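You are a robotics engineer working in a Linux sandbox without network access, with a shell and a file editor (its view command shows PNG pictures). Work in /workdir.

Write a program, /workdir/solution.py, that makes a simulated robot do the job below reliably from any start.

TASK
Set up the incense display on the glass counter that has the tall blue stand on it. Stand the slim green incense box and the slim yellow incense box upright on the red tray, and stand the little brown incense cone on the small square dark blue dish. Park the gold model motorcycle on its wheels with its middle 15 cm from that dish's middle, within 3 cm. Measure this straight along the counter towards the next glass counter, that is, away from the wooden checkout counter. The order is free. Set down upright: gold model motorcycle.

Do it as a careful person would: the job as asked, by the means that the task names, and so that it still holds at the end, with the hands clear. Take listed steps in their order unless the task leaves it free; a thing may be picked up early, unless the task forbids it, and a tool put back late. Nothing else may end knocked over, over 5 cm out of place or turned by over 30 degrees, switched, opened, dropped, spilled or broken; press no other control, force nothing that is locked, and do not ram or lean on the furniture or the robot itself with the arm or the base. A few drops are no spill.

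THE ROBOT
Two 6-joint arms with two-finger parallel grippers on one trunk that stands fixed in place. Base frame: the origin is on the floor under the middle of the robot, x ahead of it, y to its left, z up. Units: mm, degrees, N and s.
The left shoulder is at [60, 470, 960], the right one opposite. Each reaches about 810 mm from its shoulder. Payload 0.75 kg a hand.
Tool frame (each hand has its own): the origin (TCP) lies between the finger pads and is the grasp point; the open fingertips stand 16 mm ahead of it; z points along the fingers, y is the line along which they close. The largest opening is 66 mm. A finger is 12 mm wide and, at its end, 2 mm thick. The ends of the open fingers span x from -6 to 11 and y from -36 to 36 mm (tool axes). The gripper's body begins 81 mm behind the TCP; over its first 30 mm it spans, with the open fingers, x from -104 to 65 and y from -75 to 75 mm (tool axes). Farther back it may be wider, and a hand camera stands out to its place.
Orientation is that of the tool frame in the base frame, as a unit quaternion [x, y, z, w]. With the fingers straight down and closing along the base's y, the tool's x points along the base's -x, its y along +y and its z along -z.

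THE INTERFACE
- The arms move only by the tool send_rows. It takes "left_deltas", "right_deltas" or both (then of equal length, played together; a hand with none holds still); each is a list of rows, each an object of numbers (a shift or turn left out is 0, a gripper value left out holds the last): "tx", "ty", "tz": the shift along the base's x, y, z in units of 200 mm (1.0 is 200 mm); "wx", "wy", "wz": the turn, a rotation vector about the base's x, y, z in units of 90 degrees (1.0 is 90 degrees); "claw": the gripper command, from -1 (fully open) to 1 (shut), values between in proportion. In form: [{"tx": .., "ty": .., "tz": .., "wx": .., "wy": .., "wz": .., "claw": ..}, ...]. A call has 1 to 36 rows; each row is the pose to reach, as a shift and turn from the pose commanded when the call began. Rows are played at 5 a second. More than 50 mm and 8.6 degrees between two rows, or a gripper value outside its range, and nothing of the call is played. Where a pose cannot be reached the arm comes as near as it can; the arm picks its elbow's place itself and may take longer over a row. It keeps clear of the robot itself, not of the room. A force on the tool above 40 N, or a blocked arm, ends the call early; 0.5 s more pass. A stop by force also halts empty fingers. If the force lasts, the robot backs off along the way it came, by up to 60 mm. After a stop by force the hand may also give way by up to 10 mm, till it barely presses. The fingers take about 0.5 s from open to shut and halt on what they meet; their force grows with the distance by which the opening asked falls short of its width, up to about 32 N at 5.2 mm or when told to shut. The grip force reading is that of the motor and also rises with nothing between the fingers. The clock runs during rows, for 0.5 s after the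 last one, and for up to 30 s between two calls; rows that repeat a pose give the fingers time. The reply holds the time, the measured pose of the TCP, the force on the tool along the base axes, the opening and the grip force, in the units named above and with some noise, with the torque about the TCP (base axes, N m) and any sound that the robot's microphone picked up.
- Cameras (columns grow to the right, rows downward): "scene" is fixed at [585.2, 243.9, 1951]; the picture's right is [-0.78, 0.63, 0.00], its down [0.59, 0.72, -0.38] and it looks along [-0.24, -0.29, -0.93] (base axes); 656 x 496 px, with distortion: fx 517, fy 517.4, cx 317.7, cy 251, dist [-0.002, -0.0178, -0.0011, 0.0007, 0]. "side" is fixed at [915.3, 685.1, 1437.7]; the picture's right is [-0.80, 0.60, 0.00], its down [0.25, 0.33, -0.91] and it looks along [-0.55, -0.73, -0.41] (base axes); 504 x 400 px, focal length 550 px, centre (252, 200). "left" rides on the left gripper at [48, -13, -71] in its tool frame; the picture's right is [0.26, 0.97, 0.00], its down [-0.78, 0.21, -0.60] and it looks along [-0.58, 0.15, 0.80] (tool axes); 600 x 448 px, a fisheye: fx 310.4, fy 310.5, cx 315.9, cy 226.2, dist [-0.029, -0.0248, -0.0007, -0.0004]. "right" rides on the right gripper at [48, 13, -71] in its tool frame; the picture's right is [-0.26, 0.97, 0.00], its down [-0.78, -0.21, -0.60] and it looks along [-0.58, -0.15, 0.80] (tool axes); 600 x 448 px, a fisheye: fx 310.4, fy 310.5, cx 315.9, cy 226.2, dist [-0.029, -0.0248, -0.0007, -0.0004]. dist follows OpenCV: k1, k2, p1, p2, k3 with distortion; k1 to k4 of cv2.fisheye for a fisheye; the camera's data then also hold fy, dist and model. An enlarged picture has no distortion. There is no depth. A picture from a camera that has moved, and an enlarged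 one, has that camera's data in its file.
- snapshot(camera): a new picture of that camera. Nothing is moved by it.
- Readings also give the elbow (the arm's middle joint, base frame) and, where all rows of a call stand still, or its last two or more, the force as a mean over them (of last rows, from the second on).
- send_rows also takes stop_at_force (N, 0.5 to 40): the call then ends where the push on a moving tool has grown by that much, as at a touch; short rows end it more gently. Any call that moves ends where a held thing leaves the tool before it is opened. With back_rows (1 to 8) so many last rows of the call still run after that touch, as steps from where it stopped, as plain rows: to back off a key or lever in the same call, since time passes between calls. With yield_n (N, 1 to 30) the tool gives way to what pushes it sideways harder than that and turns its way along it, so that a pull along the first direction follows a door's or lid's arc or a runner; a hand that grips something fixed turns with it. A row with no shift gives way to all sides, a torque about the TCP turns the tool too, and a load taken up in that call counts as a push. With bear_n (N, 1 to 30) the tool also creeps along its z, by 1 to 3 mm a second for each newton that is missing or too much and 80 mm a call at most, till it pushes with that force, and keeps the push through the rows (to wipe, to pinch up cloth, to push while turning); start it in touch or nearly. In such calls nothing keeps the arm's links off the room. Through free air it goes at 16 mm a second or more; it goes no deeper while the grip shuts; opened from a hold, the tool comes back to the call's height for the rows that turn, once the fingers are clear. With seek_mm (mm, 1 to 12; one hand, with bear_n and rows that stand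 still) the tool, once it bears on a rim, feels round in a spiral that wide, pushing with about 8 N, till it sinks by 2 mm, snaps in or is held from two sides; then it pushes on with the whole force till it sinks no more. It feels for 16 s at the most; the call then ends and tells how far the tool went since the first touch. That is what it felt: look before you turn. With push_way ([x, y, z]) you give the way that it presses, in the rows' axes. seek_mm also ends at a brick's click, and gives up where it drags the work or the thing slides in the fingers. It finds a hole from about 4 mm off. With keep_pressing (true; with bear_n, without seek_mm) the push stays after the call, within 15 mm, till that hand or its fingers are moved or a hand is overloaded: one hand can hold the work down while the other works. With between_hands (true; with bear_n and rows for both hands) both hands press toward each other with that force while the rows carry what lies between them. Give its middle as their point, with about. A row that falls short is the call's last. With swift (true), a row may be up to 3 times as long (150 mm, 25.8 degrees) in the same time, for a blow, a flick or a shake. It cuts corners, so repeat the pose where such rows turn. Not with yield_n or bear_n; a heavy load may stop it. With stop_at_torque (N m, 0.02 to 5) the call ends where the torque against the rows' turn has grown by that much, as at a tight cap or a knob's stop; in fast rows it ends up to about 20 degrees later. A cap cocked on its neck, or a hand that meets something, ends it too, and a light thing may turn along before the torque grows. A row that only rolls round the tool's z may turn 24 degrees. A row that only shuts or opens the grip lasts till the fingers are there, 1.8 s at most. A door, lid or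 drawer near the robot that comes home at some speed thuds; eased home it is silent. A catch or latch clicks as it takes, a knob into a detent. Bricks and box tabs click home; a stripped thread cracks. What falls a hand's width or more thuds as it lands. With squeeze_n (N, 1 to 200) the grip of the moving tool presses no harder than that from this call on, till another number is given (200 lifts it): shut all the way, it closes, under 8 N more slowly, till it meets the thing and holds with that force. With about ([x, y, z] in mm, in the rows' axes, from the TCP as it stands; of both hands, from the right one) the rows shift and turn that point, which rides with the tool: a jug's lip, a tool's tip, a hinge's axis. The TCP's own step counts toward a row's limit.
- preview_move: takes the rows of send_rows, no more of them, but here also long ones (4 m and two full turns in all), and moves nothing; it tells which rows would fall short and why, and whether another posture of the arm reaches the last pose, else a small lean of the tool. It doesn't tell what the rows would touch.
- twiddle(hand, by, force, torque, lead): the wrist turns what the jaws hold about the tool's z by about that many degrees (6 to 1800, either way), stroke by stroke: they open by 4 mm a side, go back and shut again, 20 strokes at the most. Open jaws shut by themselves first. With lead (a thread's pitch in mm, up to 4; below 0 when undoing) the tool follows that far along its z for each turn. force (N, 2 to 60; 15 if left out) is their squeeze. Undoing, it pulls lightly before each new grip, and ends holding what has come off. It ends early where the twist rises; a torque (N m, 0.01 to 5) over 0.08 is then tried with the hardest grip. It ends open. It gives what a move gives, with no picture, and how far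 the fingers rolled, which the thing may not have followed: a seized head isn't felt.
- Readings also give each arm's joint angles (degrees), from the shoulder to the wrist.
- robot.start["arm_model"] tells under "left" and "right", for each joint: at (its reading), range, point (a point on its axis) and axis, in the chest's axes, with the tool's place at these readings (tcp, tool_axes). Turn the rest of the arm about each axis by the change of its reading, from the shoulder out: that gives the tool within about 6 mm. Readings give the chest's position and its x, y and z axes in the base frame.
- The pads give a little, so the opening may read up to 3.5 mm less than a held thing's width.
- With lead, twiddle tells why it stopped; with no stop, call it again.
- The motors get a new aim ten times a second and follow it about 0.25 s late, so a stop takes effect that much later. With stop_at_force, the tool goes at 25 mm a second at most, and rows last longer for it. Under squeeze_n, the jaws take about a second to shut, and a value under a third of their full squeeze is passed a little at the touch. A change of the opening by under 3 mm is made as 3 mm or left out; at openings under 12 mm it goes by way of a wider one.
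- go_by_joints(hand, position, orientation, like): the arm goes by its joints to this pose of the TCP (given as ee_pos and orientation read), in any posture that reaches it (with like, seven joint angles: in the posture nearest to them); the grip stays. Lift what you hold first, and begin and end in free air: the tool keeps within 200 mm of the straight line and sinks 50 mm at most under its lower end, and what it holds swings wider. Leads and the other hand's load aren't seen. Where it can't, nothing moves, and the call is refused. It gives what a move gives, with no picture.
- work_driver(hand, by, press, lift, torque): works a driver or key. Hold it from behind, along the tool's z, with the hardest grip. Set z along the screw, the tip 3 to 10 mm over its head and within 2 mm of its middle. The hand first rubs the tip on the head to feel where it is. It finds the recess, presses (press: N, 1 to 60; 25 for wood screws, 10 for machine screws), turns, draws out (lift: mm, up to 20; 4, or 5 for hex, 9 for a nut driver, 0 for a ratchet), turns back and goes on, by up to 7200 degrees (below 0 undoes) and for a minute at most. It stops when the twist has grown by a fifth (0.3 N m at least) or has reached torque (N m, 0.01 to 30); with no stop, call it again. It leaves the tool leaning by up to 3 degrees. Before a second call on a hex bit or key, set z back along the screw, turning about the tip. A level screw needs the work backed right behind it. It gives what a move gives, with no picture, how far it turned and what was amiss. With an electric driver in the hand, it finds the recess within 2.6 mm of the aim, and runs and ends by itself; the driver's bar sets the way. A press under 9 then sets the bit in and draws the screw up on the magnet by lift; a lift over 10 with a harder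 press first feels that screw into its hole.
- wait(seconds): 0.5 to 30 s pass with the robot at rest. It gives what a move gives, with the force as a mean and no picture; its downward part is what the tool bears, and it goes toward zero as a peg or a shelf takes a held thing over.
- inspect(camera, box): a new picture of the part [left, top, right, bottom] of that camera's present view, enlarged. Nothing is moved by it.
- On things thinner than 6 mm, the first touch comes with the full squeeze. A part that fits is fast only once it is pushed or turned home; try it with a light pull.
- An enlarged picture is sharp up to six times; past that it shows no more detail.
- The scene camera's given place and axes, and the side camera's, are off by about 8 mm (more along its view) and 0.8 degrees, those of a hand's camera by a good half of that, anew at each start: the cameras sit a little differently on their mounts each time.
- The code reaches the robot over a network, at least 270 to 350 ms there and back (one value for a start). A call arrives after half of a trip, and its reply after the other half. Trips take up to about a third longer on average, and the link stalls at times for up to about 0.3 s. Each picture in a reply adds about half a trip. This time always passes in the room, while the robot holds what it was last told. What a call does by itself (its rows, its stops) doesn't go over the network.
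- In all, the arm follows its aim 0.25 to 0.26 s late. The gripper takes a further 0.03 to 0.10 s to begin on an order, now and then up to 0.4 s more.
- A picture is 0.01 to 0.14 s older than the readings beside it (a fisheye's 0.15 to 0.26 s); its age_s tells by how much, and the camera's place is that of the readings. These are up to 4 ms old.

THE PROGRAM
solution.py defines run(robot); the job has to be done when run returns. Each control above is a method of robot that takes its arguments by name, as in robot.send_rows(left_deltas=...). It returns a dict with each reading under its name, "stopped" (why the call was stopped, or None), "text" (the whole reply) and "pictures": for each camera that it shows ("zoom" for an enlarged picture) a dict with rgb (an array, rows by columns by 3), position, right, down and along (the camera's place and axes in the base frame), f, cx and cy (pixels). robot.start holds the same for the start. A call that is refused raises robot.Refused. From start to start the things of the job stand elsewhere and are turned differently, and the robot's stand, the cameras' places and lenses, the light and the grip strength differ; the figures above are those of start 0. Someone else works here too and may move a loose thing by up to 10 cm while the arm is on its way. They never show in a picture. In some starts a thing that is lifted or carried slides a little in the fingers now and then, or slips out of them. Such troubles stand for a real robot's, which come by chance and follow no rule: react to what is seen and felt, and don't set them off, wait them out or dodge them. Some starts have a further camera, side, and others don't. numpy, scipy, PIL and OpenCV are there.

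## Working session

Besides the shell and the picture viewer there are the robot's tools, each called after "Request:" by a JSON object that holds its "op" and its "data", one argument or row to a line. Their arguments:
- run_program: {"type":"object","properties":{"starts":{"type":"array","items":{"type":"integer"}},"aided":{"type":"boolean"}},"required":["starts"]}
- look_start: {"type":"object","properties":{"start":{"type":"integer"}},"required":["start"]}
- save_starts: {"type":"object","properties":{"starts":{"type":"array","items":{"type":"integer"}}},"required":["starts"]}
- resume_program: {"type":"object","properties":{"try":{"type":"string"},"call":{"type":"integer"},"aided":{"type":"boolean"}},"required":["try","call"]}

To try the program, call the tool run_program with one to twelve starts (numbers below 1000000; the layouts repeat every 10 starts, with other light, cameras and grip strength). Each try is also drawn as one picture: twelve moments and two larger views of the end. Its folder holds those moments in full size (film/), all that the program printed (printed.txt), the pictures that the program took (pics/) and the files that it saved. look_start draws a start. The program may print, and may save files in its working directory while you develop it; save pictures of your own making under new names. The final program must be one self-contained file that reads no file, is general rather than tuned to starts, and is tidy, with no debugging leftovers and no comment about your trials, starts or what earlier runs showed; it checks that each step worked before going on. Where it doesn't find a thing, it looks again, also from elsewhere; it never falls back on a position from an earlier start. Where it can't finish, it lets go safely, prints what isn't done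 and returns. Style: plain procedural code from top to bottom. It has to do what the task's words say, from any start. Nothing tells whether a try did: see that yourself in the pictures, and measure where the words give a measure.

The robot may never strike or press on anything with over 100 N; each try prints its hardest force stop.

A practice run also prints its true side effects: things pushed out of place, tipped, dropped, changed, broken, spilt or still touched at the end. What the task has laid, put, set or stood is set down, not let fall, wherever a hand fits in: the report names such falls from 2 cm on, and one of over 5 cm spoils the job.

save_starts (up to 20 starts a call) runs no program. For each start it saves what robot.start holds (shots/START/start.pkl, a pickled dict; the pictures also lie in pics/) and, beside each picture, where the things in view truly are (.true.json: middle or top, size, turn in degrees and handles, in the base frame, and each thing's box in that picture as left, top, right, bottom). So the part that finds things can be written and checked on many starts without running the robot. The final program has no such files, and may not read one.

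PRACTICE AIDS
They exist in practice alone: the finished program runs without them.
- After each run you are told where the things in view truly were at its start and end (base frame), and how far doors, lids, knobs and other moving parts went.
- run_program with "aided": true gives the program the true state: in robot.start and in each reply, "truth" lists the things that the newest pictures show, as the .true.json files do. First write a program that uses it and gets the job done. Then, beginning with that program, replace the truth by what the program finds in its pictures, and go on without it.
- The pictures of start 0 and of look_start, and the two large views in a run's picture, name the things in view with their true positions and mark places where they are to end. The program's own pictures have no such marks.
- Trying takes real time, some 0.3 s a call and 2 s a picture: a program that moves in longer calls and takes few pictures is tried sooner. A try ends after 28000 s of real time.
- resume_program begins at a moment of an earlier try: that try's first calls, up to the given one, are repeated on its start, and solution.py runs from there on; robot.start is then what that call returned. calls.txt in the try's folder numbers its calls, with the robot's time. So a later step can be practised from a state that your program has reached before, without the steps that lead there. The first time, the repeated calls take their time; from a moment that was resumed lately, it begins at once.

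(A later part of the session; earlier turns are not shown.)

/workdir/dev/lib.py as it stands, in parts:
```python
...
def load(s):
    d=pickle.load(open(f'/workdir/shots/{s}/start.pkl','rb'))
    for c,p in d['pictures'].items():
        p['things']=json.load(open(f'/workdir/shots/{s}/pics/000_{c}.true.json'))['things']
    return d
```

Request:
{"op": "run_program", "data": {
  "starts": [0],
  "aided": true
}}

```text
start 0: the program ran to its end; ended at 11 s after 13 calls; force stops 0; side effects: none; picture: runs/002_start0/film.png
truly, at the start (base frame, mm): incense box middle [339.0, -208.0, 1005.0], turned 29.0 degrees; rolling tray top [646.0, -81.0, 939.0], turned 77.0 degrees; incense box middle [346.0, -37.0, 1005.0], turned 131.0 degrees; incense cone middle [360.0, 167.0, 951.0], turned 28.0 degrees; incense dish top [526.0, 130.0, 939.0], turned 180.0 degrees; gold motorcycle ornament middle [394.0, 281.0, 980.0], turned 180.0 degrees; far case glass top top [595.0, -185.0, 935.0], turned 90.0 degrees; incense dish middle [526.0, 130.0, 939.0], turned 180.0 degrees; rolling paper box middle [430.0, 514.0, 1000.0], turned 92.0 degrees; rolling paper box middle [430.0, 514.0, 974.0], turned 90.0 degrees; rolling tray middle [646.0, -81.0, 944.0], turned 77.0 degrees; rolling paper box middle [430.0, 514.0, 948.0], turned 84.0 degrees; glass pipe middle [461.0, 134.0, 729.0], turned 86.0 degrees; glass pipe middle [454.0, 230.0, 729.0], turned 89.0 degrees; pouch pack middle [561.0, -418.0, 1147.0], turned 90.0 degrees; glass pipe middle [466.0, -57.0, 729.0], turned 89.0 degrees
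truly, at the end (base frame, mm): incense box middle [339.0, -208.0, 1005.0], turned 29.0 degrees; rolling tray top [646.0, -81.0, 939.0], turned 77.0 degrees; incense box middle [346.0, -37.0, 1005.0], turned 131.0 degrees; incense cone middle [360.0, 167.0, 951.0], turned 28.0 degrees; incense dish top [526.0, 130.0, 939.0], turned 180.0 degrees; gold motorcycle ornament middle [394.0, 281.0, 980.0], turned 180.0 degrees; far case glass top top [595.0, -185.0, 935.0], turned 90.0 degrees; incense dish middle [526.0, 130.0, 939.0], turned 180.0 degrees; rolling tray middle [646.0, -81.0, 944.0], turned 77.0 degrees; rolling paper box middle [430.0, 514.0, 1000.0], turned 92.0 degrees; rolling paper box middle [430.0, 514.0, 974.0], turned 90.0 degrees; pouch pack middle [561.0, -418.0, 1147.0], turned 90.0 degrees; glass pipe middle [466.0, -57.0, 729.0], turned 89.0 degrees; rolling paper box middle [430.0, 514.0, 948.0], turned 84.0 degrees; glass pipe middle [462.0, -152.0, 729.0], turned 87.0 degrees
0.0, 0.0], [0.0, 1.0, 0.0], [0.0, 0.0, 1.0]] dict_keys(['stopped', 'text', 'time_s', 'left_ee_pos', 'left_orientation', 'left_wrist_force', 'left_mean force', 'left_ft_torque', 'left_grip_width', 'left_grasp_force', 'left_joint angles', 'left_elbow', 'right_ee_pos', 'right_orientation', 'right_wrist_force', 'right_mean force', 'right_ft_torque', 'right_grip_width', 'right_grasp_force', 'right_joint angles', 'right_elbow', "left joints allow a turn about the tool's z of", 'chest position', 'chest axes', 'truth', 'pictures']) dict_keys([])
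left hand would fall short: row 1 (row 1: joint 5 at its end (1 is at the shoulder); short by 361.0 mm and 0.0 degrees; no clear posture reaches the last pose from here) dict_keys(['stopped', 'text', 'left hand would fall short', 'truth', 'pictures'])
time_s: 10.8
left_ee_pos: [310.0, 171.3, 1187.5]
left_orientation: [0.0, 1.0, 0.004, -0.002]
left_wrist_force: [-4.9, 7.4, -6.8]
left_mean force: [-5.15, 7.23, -6.7]
left_ft_torque: [0.01, 0.13, -0.08]
left_grip_width: 0.0
left_grasp_force: 25.2
left_joint angles: [50.1, 14.3, 0.0, 45.3, -0.1, 120.8, 50.0]
left_elbow: [144.9, 368.8, 1235.8]
right_ee_pos: [280.6, -76.1, 1132.3]
right_orientation: [0.0, 1.0, -0.008, -0.002]
right_wrist_force: [9.0, 15.5, 13.9]
right_mean force: [8.6, 15.07, 13.32]
right_ft_torque: [-0.37, 0.29, 0.04]
right_grip_width: 66.0
right_grasp_force: 0.1
right_joint angles: [60.8, 25.4, 0.0, 39.7, -0.2, 115.8, 60.7]
right_elbow: [149.1, -311.2, 1206.0]
chest position: [-0.1, -0.0, 959.9]
chest axes: [[1.0, 0.0, 0.0], [0.0, 1.0, 0.0], [0.0, 0.0, 1.0]] dict_keys(['stopped', 'text', 'time_s', 'left_ee_pos', 'left_orientation', 'left_wrist_force', 'left_mean force', 'left_ft_torque', 'left_grip_width', 'left_grasp_force', 'left_joint angles', 'left_elbow', 'right_ee_pos', 'right_orientation', 'right_wrist_force', 'right_mean force', 'right_ft_torque', 'right_grip_width', 'right_grasp_force', 'right_joint angles', 'right_elbow', 'chest position', 'chest axes', 'truth', 'pictures'])
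['Refused', '__class__', '__copy__', '__deepcopy__', '__delattr__', '__dict__', '__dir__', '__doc__', '__eq__', '__firstlineno__', '__format__', '__ge__', '__getattr__', '__getattribute__', '__getstate__', '__gt__', '__hash__', '__init__', '__init_subclass__', '__le__', '__lt__', '__module__', '__ne__', '__new__', '__reduce__', '__reduce_ex__', '__repr__', '__setattr__', '__sizeof__', '__static_attributes__', '__str__', '__subclasshook__', '__weakref__', '_answer', '_n', 'start']
```

```bash
cd /workdir; ls -R runs/002_start0; cut -c1-900 runs/002_start0/printed.txt | head -62; cat runs/002_start0/calls.txt
```

```text
runs/002_start0:
calls.txt
film
film.png
pics
printed.txt
solution.py

runs/002_start0/film:
00_0s.png
01_0s.png
02_0s.png
03_7s.png
04_7s.png
05_7s.png
06_7s.png
07_7s.png
08_7s.png
09_11s.png
10_11s.png
11_11s.png

runs/002_start0/pics:
000_left.json
000_left.png
000_right.json
000_right.png
000_scene.json
000_scene.png
000_side.json
000_side.png
001_zoom.json
001_zoom.png
002_zoom.json
002_zoom.png
003_zoom.json
003_zoom.png
004_zoom.json
004_zoom.png
005_zoom.json
005_zoom.png
006_zoom.json
006_zoom.png
007_zoom.json
007_zoom.png
008_zoom.json
008_zoom.png
012_left.json
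012_left.png
dict_keys(['stopped', 'text', 'time_s', 'left_ee_pos', 'left_orientation', 'left_wrist_force', 'left_ft_torque', 'left_grip_width', 'left_grasp_force', 'left_joint angles', 'left_elbow', 'right_ee_pos', 'right_orientation', 'right_wrist_force', 'right_ft_torque', 'right_grip_width', 'right_grasp_force', 'right_joint angles', 'right_elbow', 'chest position', 'chest axes', 'truth', 'pictures', 'arm_model'])
<class 'list'> [{'name': 'incense box', 'centre': [339.0, -208.0, 1005.0], 'size': [40.0, 40.0, 140.0], 'yaw': 29.0, 'tilt': 0, 'foot_top_z': [935.0, 1075.0]}, {'name': 'rolling tray', 'top': [646.0, -81.0, 939.0], 'size': [254.0, 164.0], 'yaw': 77.0}, {'name': 'incense box', 'centre': [346.0, -37.0, 1005.0], 'size': [40.0, 40.0, 140.0], 'yaw': 131.0, 'tilt': 0, 'foot_top_z': [935.0, 1075.0]}, {'name': 'incense cone', 'centre': [360.0, 167.0, 951.0], 'size': [18.0, 18.0, 32.0], 'yaw': 28.0, 'tilt': 0, 'foot_top_z': [935.0, 967.0]}, {'name': 'incense dish', 'top': [526.0, 130.0, 939.0], 'size': [50.0, 50.0], 
1.0860416889190674 [357, 350, 467, 460] {'position': array([ 585.2,  243.9, 1951. ]), 'right': array([-0.7756,  0.6313,  0.    ]), 'down': array([ 0.5851,  0.7188, -0.3755]), 'along': array([-0.2371, -0.2912, -0.9268]), 'f': 2348.8, 'cx': -101.1, 'cy': -450.0, 'age_s': 0.058, 'rgb': (502, 656, 3)}
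1.448301076889038 [342, 308, 422, 388] {'position': array([ 585.2,  243.9, 1951. ]), 'right': array([-0.7756,  0.6313,  0.    ]), 'down': array([ 0.5851,  0.7188, -0.3755]), 'along': array([-0.2371, -0.2912, -0.9268]), 'f': 3238.2, 'cx': -74.9, 'cy': -356.9, 'age_s': 0.036, 'rgb': (502, 656, 3)}
1.520150899887085 [264, 349, 344, 429] {'position': array([ 585.2,  243.9, 1951. ]), 'right': array([-0.7756,  0.6313,  0.    ]), 'down': array([ 0.5851,  0.7188, -0.3755]), 'along': array([-0.2371, -0.2912, -0.9268]), 'f': 3234.8, 'cx': 413.8, 'cy': -613.4, 'age_s': 0.091, 'rgb': (502, 656, 3)}
1.6403343677520752 [271, 207, 371, 307] {'position': array([ 585.2,  243.9, 1951. ]), 'right': array([-0.7756,  0.6313,  0.    ]), 'down': array([ 0.5851,  0.7188, -0.3755]), 'along': array([-0.2371, -0.2912, -0.9268]), 'f': 2594.9, 'cx': 311.5, 'cy': 220.7, 'age_s': 0.075, 'rgb': (502, 656, 3)}
1.6106746196746826 [89, 242, 289, 442] {'position': array([ 585.2,  243.9, 1951. ]), 'right': array([-0.7756,  0.6313,  0.    ]), 'down': array([ 0.5851,  0.7188, -0.3755]), 'along': array([-0.2371, -0.2912, -0.9268]), 'f': 1291.5, 'cx': 650.8, 'cy': 22.3, 'age_s': 0.073, 'rgb': (502, 656, 3)}
1.409456729888916 [344, 220, 504, 380] {'position': array([ 585.2,  243.9, 1951. ]), 'right': array([-0.7756,  0.6313,  0.    ]), 'down': array([ 0.5851,  0.7188, -0.3755]), 'along': array([-0.2371, -0.2912, -0.9268]), 'f': 1619.1, 'cx': -5.2, 'cy': 97.0, 'age_s': 0.034, 'rgb': (502, 656, 3)}
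3.13 times; it has an f, cx and cy of its own
dict_keys(['stopped', 'text', '3.13 times; it has an f, cx and cy of its own', 'truth', 'pictures'])
{'position': array([ 263.,  156., 1206.]), 'right': array([-0.254 ,  0.9672,  0.0119]), 'down': array([0.7803, 0.1976, 0.5934]), 'along': array([ 0.5715,  0.16  , -0.8049]), 'f': 507.0, 'cx': 339.3, 'cy': 380.0, 'age_s': 0.179, 'rgb': (600, 600, 3)}
3.3650906085968018 time_s: 6.6
left_ee_pos: [310.5, 171.7, 1187.3]
left_orientation: [-0.001, 1.0, 0.004, -0.003]
left_wrist_force: [-9.5, 13.2, -16.1]
left_ft_torque: [-0.28, -0.07, 0.01]
left_grip_width: 66.0
left_grasp_force: 0.0
left_joint angles: [50.0, 14.3, 0.0, 45.5, 0.0, 120.7, 50.0]
left_elbow: [144.9, 368.8, 1235.8]
right_ee_pos: [280.6, -76.1, 1132.3]
right_orientation: [0.0, 1.0, -0.008, -0.002]
right_wrist_force: [8.3, 13.8, 13.8]
right_ft_torque: [-0.33, 0.28, 0.0]
right_grip_width: 66.0
right_grasp_force: 0.0
right_joint angles: [60.8, 25.4, 0.0, 39.7, -0.2, 115.8, 60.7]
right_elbow: [149.1, -311.2, 1206.0]
left joints allow a turn about the tool's z of: [220.0, -120.0]
chest position: [-0.1, -0.0, 959.9]
chest axes: [[1.0, 0.0, 0.0], [0.0, 1.0, 0.0], [0.0, 0.0, 1.0]] dict_keys(['stopped', 'text', 'time_s', 'left_ee_pos', 'left_orientation', 'left_wrist_force', 'left_ft_torque', 'left_grip_width', 'left_grasp_force', 'left_joint angles', 'left_elbow', 'right_ee_pos', 'right_orientation', 'right_wrist_force', 'right_ft_torque', 'right_grip_width', 'right_grasp_force', 'right_joint angles', 'right_elbow', "left joints allow a turn about the tool's z of", 'chest position', 'chest axes', 'truth', 'pictures']) dict_keys([])
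3.0987138748168945 time_s: 8.5
left_ee_pos: [310.0, 171.3, 1187.5]
left_orientation: [0.0, 1.0, 0.004, -0.002]
left_wrist_force: [-5.3, 7.9, -6.4]
left_mean force: [-5.89, 8.03, -8.33]
left_ft_torque: [0.01, 0.15, -0.09]
left_grip_width: 0.0
left_grasp_force: 24.7
left_joint angles: [50.1, 14.3, 0.0, 45.3, -0.1, 120.8, 50.0]
left_elbow: [144.9, 368.8, 1235.8]
right_ee_pos: [280.6, -76.1, 1132.3]
right_orientation: [0.0, 1.0, -0.008, -0.002]
right_wrist_force: [9.9, 14.9, 12.9]
right_mean force: [8.53, 15.22, 13.17]
right_ft_torque: [-0.36, 0.27, 0.03]
right_grip_width: 66.0
right_grasp_force: 0.0
right_joint angles: [60.8, 25.4, 0.0, 39.7, -0.2, 115.8, 60.7]
right_elbow: [149.1, -311.2, 1206.0]
left joints allow a turn about the tool's z of: [220.0, -120.0]
chest position: [-0.1, -0.0, 959.9]
chest axes: [[1.0, 0.0, 0.0], [0.0, 1.0, 0.0], [0.0, 0.0, 1.0]] dict_keys(['stopped', 'text', 'time_s', 'left_ee_pos', 'left_orientation', 'left_wrist_force', 'left_mean force', 'left_ft_torque', 'left_grip_width', 'left_grasp_force', 'left_joint angles', 'left_elbow', 'right_ee_pos', 'right_orientation', 'right_wrist_force', 'right_mean force', 'right_ft_torque', 'right_grip_width', 'right_grasp_force', 'right_joint angles', 'right_elbow', "left joints allow a turn about the tool's z of", 'chest position', 'chest axes', 'truth', 'pictures']) dict_keys([])
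left hand would fall short: row 1 (row 1: joint 5 at its end (1 is at the shoulder); short by 361.0 mm and 0.0 degrees; no clear posture reaches the last pose from here) dict_keys(['stopped', 'text', 'left hand would fall short', 'truth', 'pictures'])
time_s: 10.8
left_ee_pos: [310.0, 171.3, 1187.5]
left_orientation: [0.0, 1.0, 0.004, -0.002]
left_wrist_force: [-4.9, 7.4, -6.8]
left_mean force: [-5.15, 7.23, -6.7]
left_ft_torque: [0.01, 0.13, -0.08]
left_grip_width: 0.0
left_grasp_force: 25.2
1 0.2 s inspect
2 0.8 s inspect
3 1.4 s inspect
4 2.1 s inspect
5 2.7 s inspect
6 3.3 s inspect
7 3.9 s inspect
8 4.5 s inspect
9 6.6 s send_rows
10 8.5 s send_rows
11 8.8 s snapshot
12 9.4 s preview_move
13 10.8 s wait
```

```bash
cd /workdir; cat > dev/mont.py <<'E'
import sys,cv2,numpy as np
def mont(ims,cols,w=None,out=None):
    ims=[cv2.imread(i) if isinstance(i,str) else i for i in ims]
    if w: ims=[cv2.resize(i,(w,int(round(i.shape[0]*w/i.shape[1]))),interpolation=cv2.INTER_AREA if w<i.shape[1] else cv2.INTER_CUBIC) for i in ims]
    H=max(i.shape[0] for i in ims); W=max(i.shape[1] for i in ims)
    ims=[cv2.copyMakeBorder(i,0,H-i.shape[0],0,W-i.shape[1],cv2.BORDER_CONSTANT) for i in ims]
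    while len(ims)%cols: ims.append(np.zeros_like(ims[0]))
    m=np.vstack([np.hstack(ims[i:i+cols]) for i in range(0,len(ims),cols)])
    if out: cv2.imwrite(out,m)
    return m
if __name__=='__main__':
    mont(sys.argv[4:],int(sys.argv[2]),int(sys.argv[3]) or None,sys.argv[1])
E
python3 dev/mont.py v/a.png 3 560 runs/002_start0/pics/00[1-8]_zoom.png runs/002_start0/pics/012_left.png
```

```text
(no output)
```

View /workdir/v/a.png

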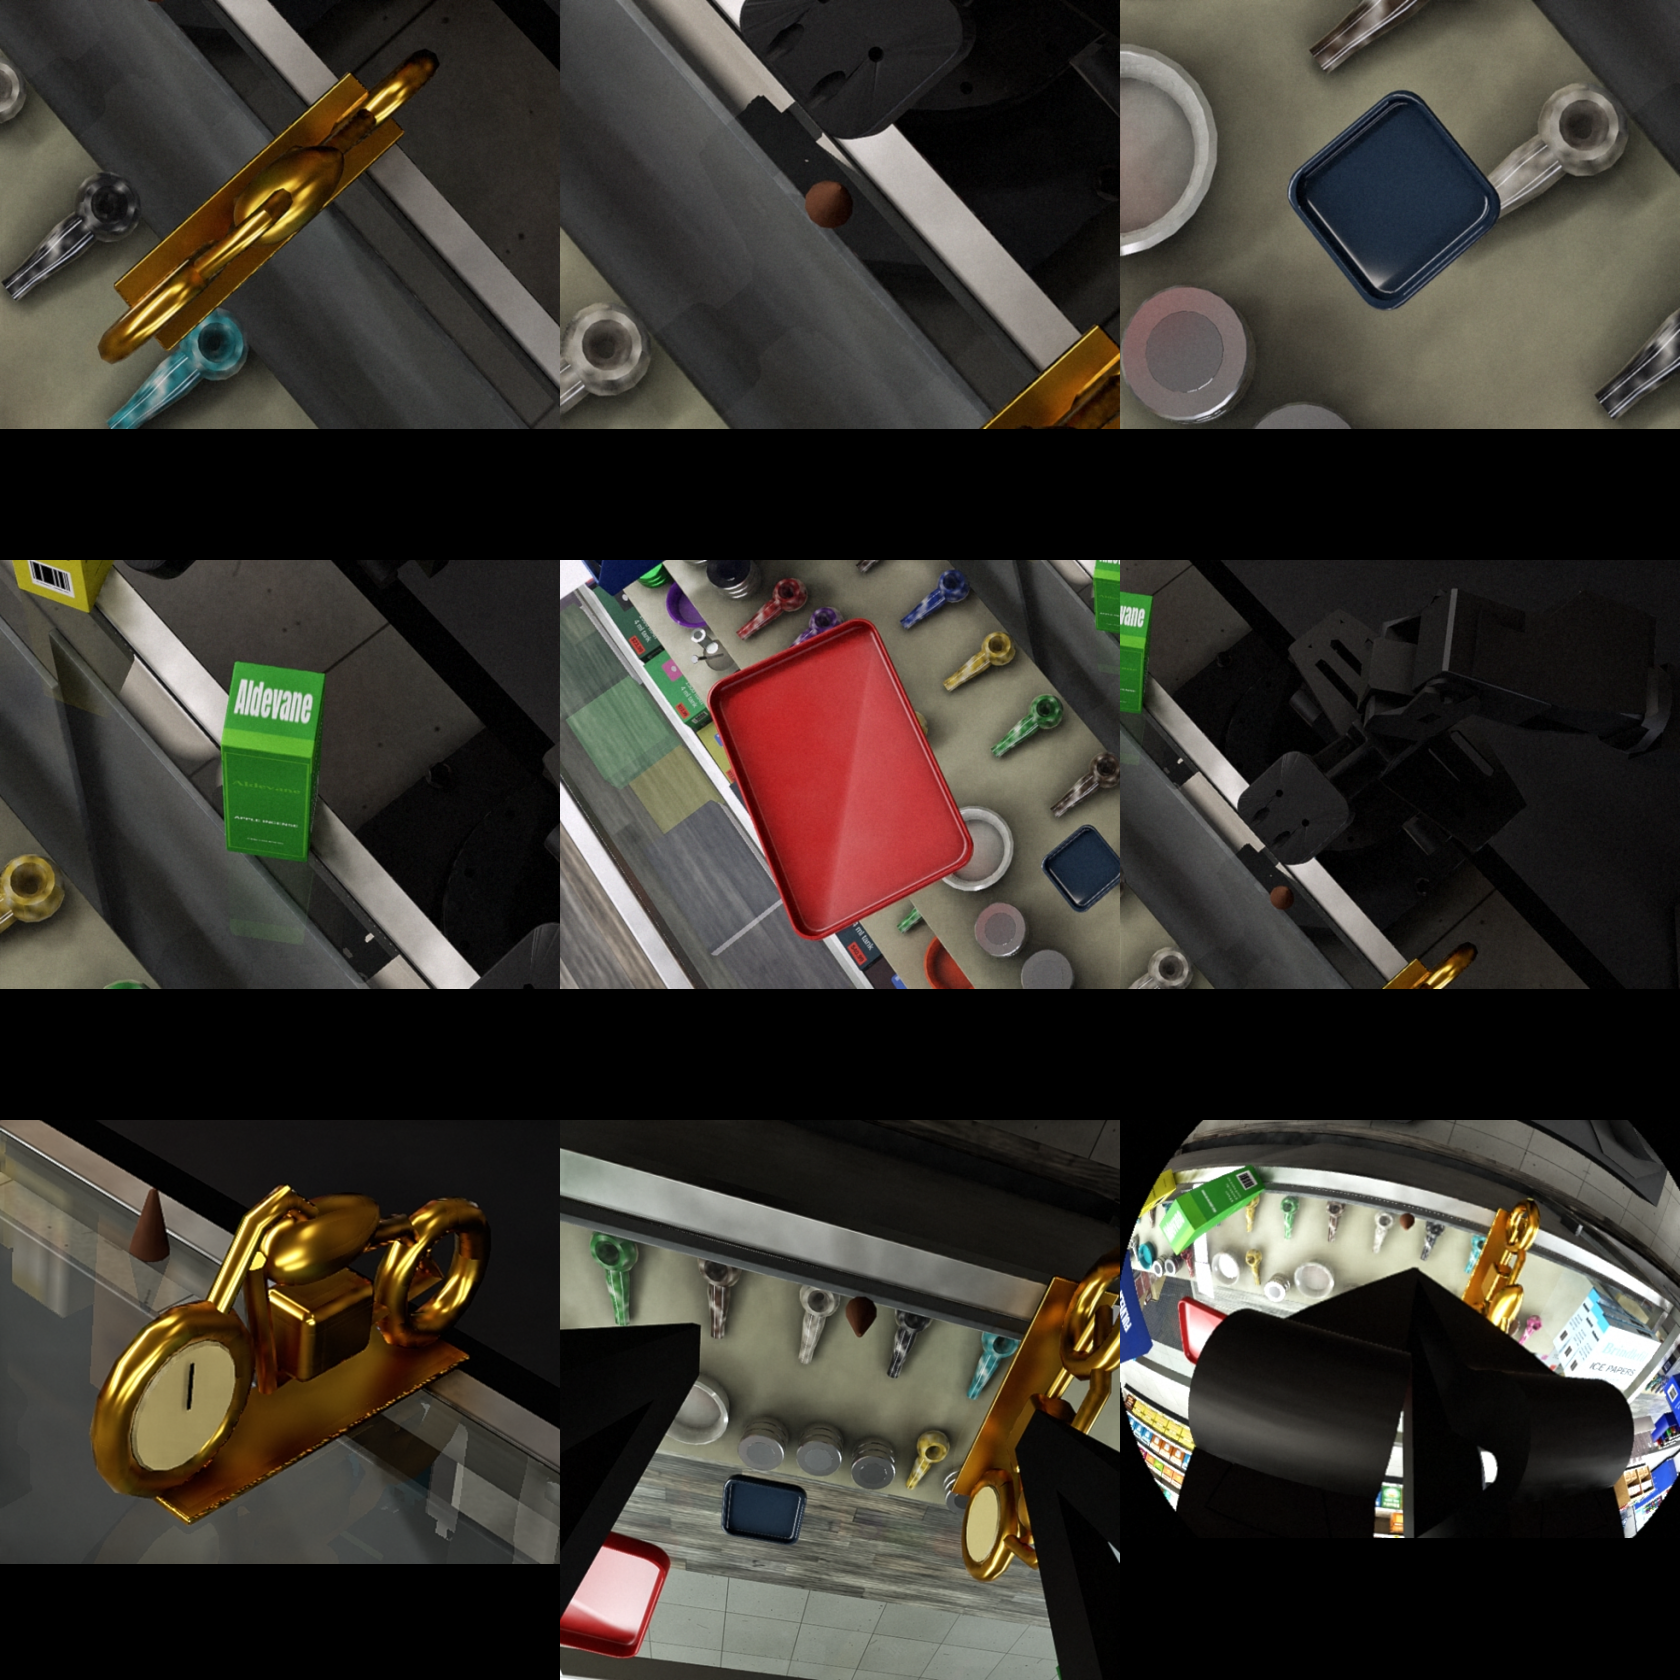

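```bash
cd /workdir/dev; cat > kin.py <<'E'
from lib import *
def fk(m,q):
    R=np.eye(3); t=np.zeros(3); pts=[]
    for a,p,d in zip(m['axis'],m['point'],np.radians(np.array(q)-m['at'])):
        pts.append(R@np.array(p)+t)
        if not np.any(a): continue
        Q=Rot.from_rotvec(np.array(a)/np.linalg.norm(a)*d).as_matrix()
        t=t+R@(p-Q@p); R=R@Q
    return R@np.array(m['tcp'])+t+[0,0,960],R@np.array(m['tool_axes']).T,np.array(pts)+[0,0,960]
def toolR(h,t):
    h,t=np.radians([h,t]); f=np.array([np.cos(h),np.sin(h),0]); y=np.array([-np.sin(h),np.cos(h),0])
    z=f*np.sin(t)-np.array([0,0,np.cos(t)]); return np.array([np.cross(y,z),y,z]).T
def ik(m,p,R,q0):
    def res(q):
        a,b,_=fk(m,q); return np.r_[a-p,200*Rot.from_matrix(b@R.T).as_rotvec()]
    rg=np.array(m['range'],float); rg[2]=[-1e-3,1e-3]
    r=least_squares(res,np.clip(q0,rg[:,0]+1e-4,rg[:,1]-1e-4),bounds=rg.T)
    return r.x,np.linalg.norm(r.fun)
if __name__=='__main__':
    d=load(0); M=d['arm_model']
    for h in M:
        m=M[h]; p,R,pts=fk(m,np.zeros(7)); print(h,p,R,pts,sep='\n')
        for j in (0,1,3,4,5,6):
            q=np.zeros(7); q[j]=5; p2,R2,_=fk(m,q); print(j,Rot.from_matrix(R2@R.T).as_rotvec(degrees=True)/5)
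    for s in (3,6,7,16):
        e=load(s)
        for h in M:
            p,R,_=fk(M[h],e[h+'_joint angles']); print(p-e[h+'_ee_pos'],Rot.from_matrix(R@Rot.from_quat(e[h+'_orientation']).as_matrix().T).as_rotvec(degrees=True))
    m=M['right']
    for tilt in (0,30,45,60):
        for r in (300,365,450,550,620,680,720):
            q,e=ik(m,np.array([60+r,-470,1040]),toolR(0,tilt),[0,0,0,60,0,60,0]); print(tilt,r,q,round(e,1))
E
python3 kin.py
```

```text
left
[ 119.48  470.01 1759.71]
[[ 1.  0. -0.]
 [-0.  1. -0.]
 [ 0.  0.  1.]]
[[  60.    470.    912.  ]
 [  60.    470.    960.  ]
 [  60.    470.    960.  ]
 [ 119.54  470.02 1260.04]
 [ 119.59  469.96 1460.03]
 [ 119.6   469.97 1560.  ]
 [ 119.53  469.97 1664.71]]
0 [ 0. -0. -1.]
1 [-0.  1. -0.]
3 [-0.  1. -0.]
4 [ 0.  0. -1.]
5 [-0.  1.  0.]
6 [-0.  0. -1.]
right
[ 119.38 -469.91 1759.79]
[[ 1. -0. -0.]
 [ 0.  1.  0.]
 [ 0. -0.  1.]]
[[  60.   -470.    911.9 ]
 [  60.   -470.    960.  ]
 [  60.   -470.    960.  ]
 [ 119.58 -470.03 1260.03]
 [ 119.63 -469.94 1460.  ]
 [ 119.54 -469.98 1559.97]
 [ 119.52 -469.99 1664.78]]
0 [-0. -0.  1.]
1 [-0.  1. -0.]
3 [-0.  1.  0.]
4 [-0.  0.  1.]
5 [0. 1. 0.]
6 [-0.  0.  1.]
[0.15 0.25 0.41] [0.01 0.03 0.02]
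[ 0.07  0.24 -0.04] [ 0.02 -0.01  0.01]
[-0.25  0.26 -0.12] [-0.    0.11  0.  ]
[0.6  0.05 0.28] [ 0.02 -0.06 -0.07]
[-0.1  -0.11 -0.02] [ 0.06  0.05 -0.02]
[-0.08  0.05 -0.21] [-0.02  0.07  0.03]
[-0.03  0.   -0.54] [0.13 0.11 0.05]
[ 0.07  0.35 -0.34] [-0.05  0.07  0.08]
0 300 [ -0.02 -11.     0.   106.     0.    85.05  -0.06] 0.0
0 365 [-0.01  1.17  0.   92.46  0.   86.42 -0.05] 0.0
0 450 [-0.01 18.21  0.   69.23  0.   92.61 -0.05] 0.0
0 550 [  0.01  42.07   0.    30.09   0.01 104.92  -0.05] 14.5
0 620 [  0.01  50.04   0.    17.96   0.01 100.96  -0.05] 54.9
0 680 [-0.03 53.11  0.   15.32 -0.   92.64 -0.04] 93.4
0 720 [-0.03 54.92  0.   14.25  0.   86.66 -0.04] 119.3
30 300 [ -0.02 -29.83   0.   126.9    0.02  52.98  -0.07] 0.0
30 365 [ -0.02 -16.94   0.   116.8    0.01  50.19  -0.06] 0.0
30 450 [ -0.01  -1.06   0.   100.28   0.01  50.83  -0.05] 0.0
30 550 [-0.01 18.23  0.   74.31  0.01 57.5  -0.05] 0.0
30 620 [-0.02 34.93  0.   47.42  0.01 67.31 -0.05] 1.8
30 680 [-0.03 47.53  0.   27.18  0.   70.55 -0.04] 23.4
30 720 [-0.03 52.4   0.   20.88 -0.   67.35 -0.04] 47.3
45 300 [ -0.03 -37.76   0.   137.82   0.04  34.98  -0.08] 0.0
45 365 [ -0.02 -23.71   0.   128.66   0.03  30.09  -0.07] 0.0
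45 450 [ -0.02  -7.34   0.   113.59   0.02  28.8   -0.06] 0.0
45 550 [-0.01 10.91  0.   91.04  0.02 33.1  -0.06] 0.0
45 620 [-0.01 24.8   0.   70.2   0.01 40.05 -0.05] 0.0
45 680 [-0.02 39.52  0.   45.55  0.01 49.44 -0.05] 2.6
45 720 [-0.03 48.75  0.   30.48  0.   52.61 -0.04] 16.6
60 300 [ -0.04 -43.27   0.   148.63   0.11  14.69  -0.16] 0.0
60 365 [ -0.02 -27.48   0.   139.77   0.12   7.75  -0.16] 0.0
60 450 [ -0.01 -10.34   0.   125.18   0.06   5.21  -0.1 ] 0.0
60 550 [ -0.01   7.43   0.   104.07   0.05   8.55  -0.09] 0.0
60 620 [-0.01 19.95  0.   85.88  0.03 14.22 -0.07] 0.0
60 680 [-0.01 32.13  0.   66.02  0.02 21.9  -0.06] 0.0
60 720 [-0.01 42.22  0.   48.41  0.01 29.2  -0.05] 1.2
```

Request:
{"op": "save_starts", "data": {
  "starts": [20,21,22,23,24,25,26,27,28,29,30,31,32,33,34,35,36,37,38,39]
}}

```text
shots/20: start.pkl, pics/000_scene.true.json, pics/000_right.true.json, pics/000_left.true.json, pics/000_side.true.json
shots/21: start.pkl, pics/000_scene.true.json, pics/000_right.true.json, pics/000_left.true.json, pics/000_side.true.json
shots/22: start.pkl, pics/000_scene.true.json, pics/000_right.true.json, pics/000_left.true.json, pics/000_side.true.json
start 23: the simulator could not run this start; take another
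shots/24: start.pkl, pics/000_scene.true.json, pics/000_right.true.json, pics/000_left.true.json, pics/000_side.true.json
shots/25: start.pkl, pics/000_scene.true.json, pics/000_right.true.json, pics/000_left.true.json, pics/000_side.true.json
shots/26: start.pkl, pics/000_scene.true.json, pics/000_right.true.json, pics/000_left.true.json, pics/000_side.true.json
shots/27: start.pkl, pics/000_scene.true.json, pics/000_right.true.json, pics/000_left.true.json, pics/000_side.true.json
shots/28: start.pkl, pics/000_scene.true.json, pics/000_right.true.json, pics/000_left.true.json, pics/000_side.true.json
shots/29: start.pkl, pics/000_scene.true.json, pics/000_right.true.json, pics/000_left.true.json, pics/000_side.true.json
shots/30: start.pkl, pics/000_scene.true.json, pics/000_right.true.json, pics/000_left.true.json, pics/000_side.true.json
shots/31: start.pkl, pics/000_scene.true.json, pics/000_right.true.json, pics/000_left.true.json, pics/000_side.true.json
shots/32: start.pkl, pics/000_scene.true.json, pics/000_right.true.json, pics/000_left.true.json, pics/000_side.true.json
shots/33: start.pkl, pics/000_scene.true.json, pics/000_right.true.json, pics/000_left.true.json, pics/000_side.true.json
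shots/34: start.pkl, pics/000_scene.true.json, pics/000_right.true.json, pics/000_left.true.json, pics/000_side.true.json
shots/35: start.pkl, pics/000_scene.true.json, pics/000_right.true.json, pics/000_left.true.json, pics/000_side.true.json
start 36: the simulator could not run this start; take another
shots/37: start.pkl, pics/000_scene.true.json, pics/000_right.true.json, pics/000_left.true.json, pics/000_side.true.json
shots/38: start.pkl, pics/000_scene.true.json, pics/000_right.true.json, pics/000_left.true.json, pics/000_side.true.json
shots/39: start.pkl, pics/000_scene.true.json, pics/000_right.true.json, pics/000_left.true.json, pics/000_side.true.json
```

```bash
cd /workdir/dev; cat >> lib.py <<'E'
STARTS=[s for s in range(200) if os.path.exists(f'/workdir/shots/{s}/start.pkl')]
def truth_of(things):
    o={}
    bx=sorted([t for t in things if t['name']=='incense box'],key=lambda t:t['centre'][1])
    for t in things:
        c=t.get('centre',t.get('top'))
        k={'incense cone':'cone','incense dish':'dish','rolling tray':'tray','gold motorcycle ornament':'bike'}.get(t['name'])
        if k: o[k]=np.array([c[0],c[1],t['yaw']])
    o['boxes']=list({tuple(t['centre']):np.array([*t['centre'][:2],t['yaw']]) for t in bx}.values())
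    return o
def truth(s):
    d=load(s); o=truth_of([t for p in d['pictures'].values() for t in p['things']])
    b=o.pop('boxes'); o['yellow'],o['green']=b[0],b[-1]; return o
def gains(rgb):
    a=rgb[::3,::3].reshape(-1,3).astype(float); a=a[(a.max(1)<240)&(a.min(1)>30)]
    g=np.ones(3)
    for th in (.35,.25,.15,.1):
        b=a*g; m=(b.max(1)-b.min(1))/b.max(1)<th
        mu=a[m].mean(0); g=mu.mean()/mu
    return g
E
python3 -c "
from lib import *
for c in ['scene','left','right']:
  G=np.array([np.r_[gains(load(s)['pictures'][c]['rgb']),np.median(load(s)['pictures'][c]['rgb'])] for s in STARTS]); print(c,G.min(0),np.median(G,0),G.max(0))
print([s for s in STARTS if 'side' not in load(s)['pictures']])
import collections
L=collections.defaultdict(list)
for s in STARTS:
    d=load(s);p=d['pictures']['scene']; T=truth(s); g=gains(p['rgb'])
    hsv=cv2.cvtColor((p['rgb']*g/255).astype(np.float32),cv2.COLOR_RGB2HSV)
    for t in p['things']:
        if 'box' not in t: continue
        k=[k for k,v in T.items() if np.allclose(v[:2],t['centre'][:2])]
        if not k: continue
        l,tp,r,b=t['box']; u,v=(l+r)//2,(tp+b)//2; h=1 if k[0]=='cone' else 4
        if 5<u<650 and 5<v<490:
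            x=hsv[v-h:v+h+1,u-h:u+h+1].reshape(-1,3).copy(); x[:,0]=(x[:,0]+60)%360-60; L[k[0]].append(np.median(x,0))
for k,v in L.items(): print(k,np.percentile(v,[0,5,25,50,75,95,100],axis=0).T)
print(np.array([load(s)['pictures']['scene']['position'] for s in STARTS]).min(0),np.array([load(s)['pictures']['scene']['position'] for s in STARTS]).max(0))
print([(load(s)['pictures']['scene']['f'],load(s)['pictures']['left']['f'],load(s)['pictures']['left']['rgb'].shape[:2]) for s in STARTS[:12]])
"

```

```text
scene [ 0.9   0.96  0.99 47.  ] [ 0.97  0.98  1.05 61.  ] [ 1.02  1.    1.14 92.  ]
left [ 0.92  0.96  0.99 43.  ] [ 0.98  0.98  1.04 72.5 ] [ 1.03  1.    1.11 91.  ]
right [ 0.93  0.96  0.99 28.  ] [ 0.98  0.98  1.04 66.  ] [  1.05   1.     1.09 111.  ]
[]
yellow [[ 53.88  55.3   57.16  58.29  59.11  60.78 228.81]
 [  0.09   0.5    0.6    0.66   0.74   0.81   0.83]
 [  0.22   0.34   0.59   0.78   0.86   0.95   1.  ]]
green [[101.66 103.49 113.44 118.18 124.27 138.15 139.88]
 [  0.16   0.18   0.33   0.58   0.64   0.72   0.74]
 [  0.38   0.44   0.64   0.76   0.84   0.9    0.93]]
cone [[16.07 17.01 17.62 18.36 18.89 20.22 23.15]
 [ 0.46  0.47  0.49  0.52  0.6   0.71  0.91]
 [ 0.12  0.17  0.23  0.34  0.39  0.5   0.53]]
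bike [[26.5  32.3  34.86 37.49 40.57 43.89 46.44]
 [ 0.71  0.72  0.79  0.91  0.96  1.    1.  ]
 [ 0.19  0.2   0.28  0.35  0.41  0.52  0.6 ]]
dish [[213.66 214.   214.55 214.81 215.78 216.21 216.37]
 [  0.49   0.5    0.52   0.54   0.54   0.56   0.59]
 [  0.2    0.21   0.24   0.28   0.3    0.36   0.37]]
tray [[-2.6  -2.57 -1.81 -1.22 -1.04 -0.8  -0.55]
 [ 0.62  0.62  0.72  0.76  0.78  0.79  0.8 ]
 [ 0.64  0.7   0.74  0.76  0.83  0.87  0.91]]
[ 257.9 -340.5 1868.3] [ 712.5  292.2 2037. ]
[(517.0, 310.4, (448, 600)), (577.2, 310.4, (448, 600)), (473.0, 310.4, (448, 600)), (523.5, 310.4, (448, 600)), (668.9, 310.4, (448, 600)), (526.1, 310.4, (448, 600)), (629.8, 310.4, (448, 600)), (537.5, 310.4, (448, 600)), (563.4, 310.4, (448, 600)), (486.4, 310.4, (448, 600)), (530.4, 310.4, (448, 600)), (471.7, 310.4, (448, 600))]
```

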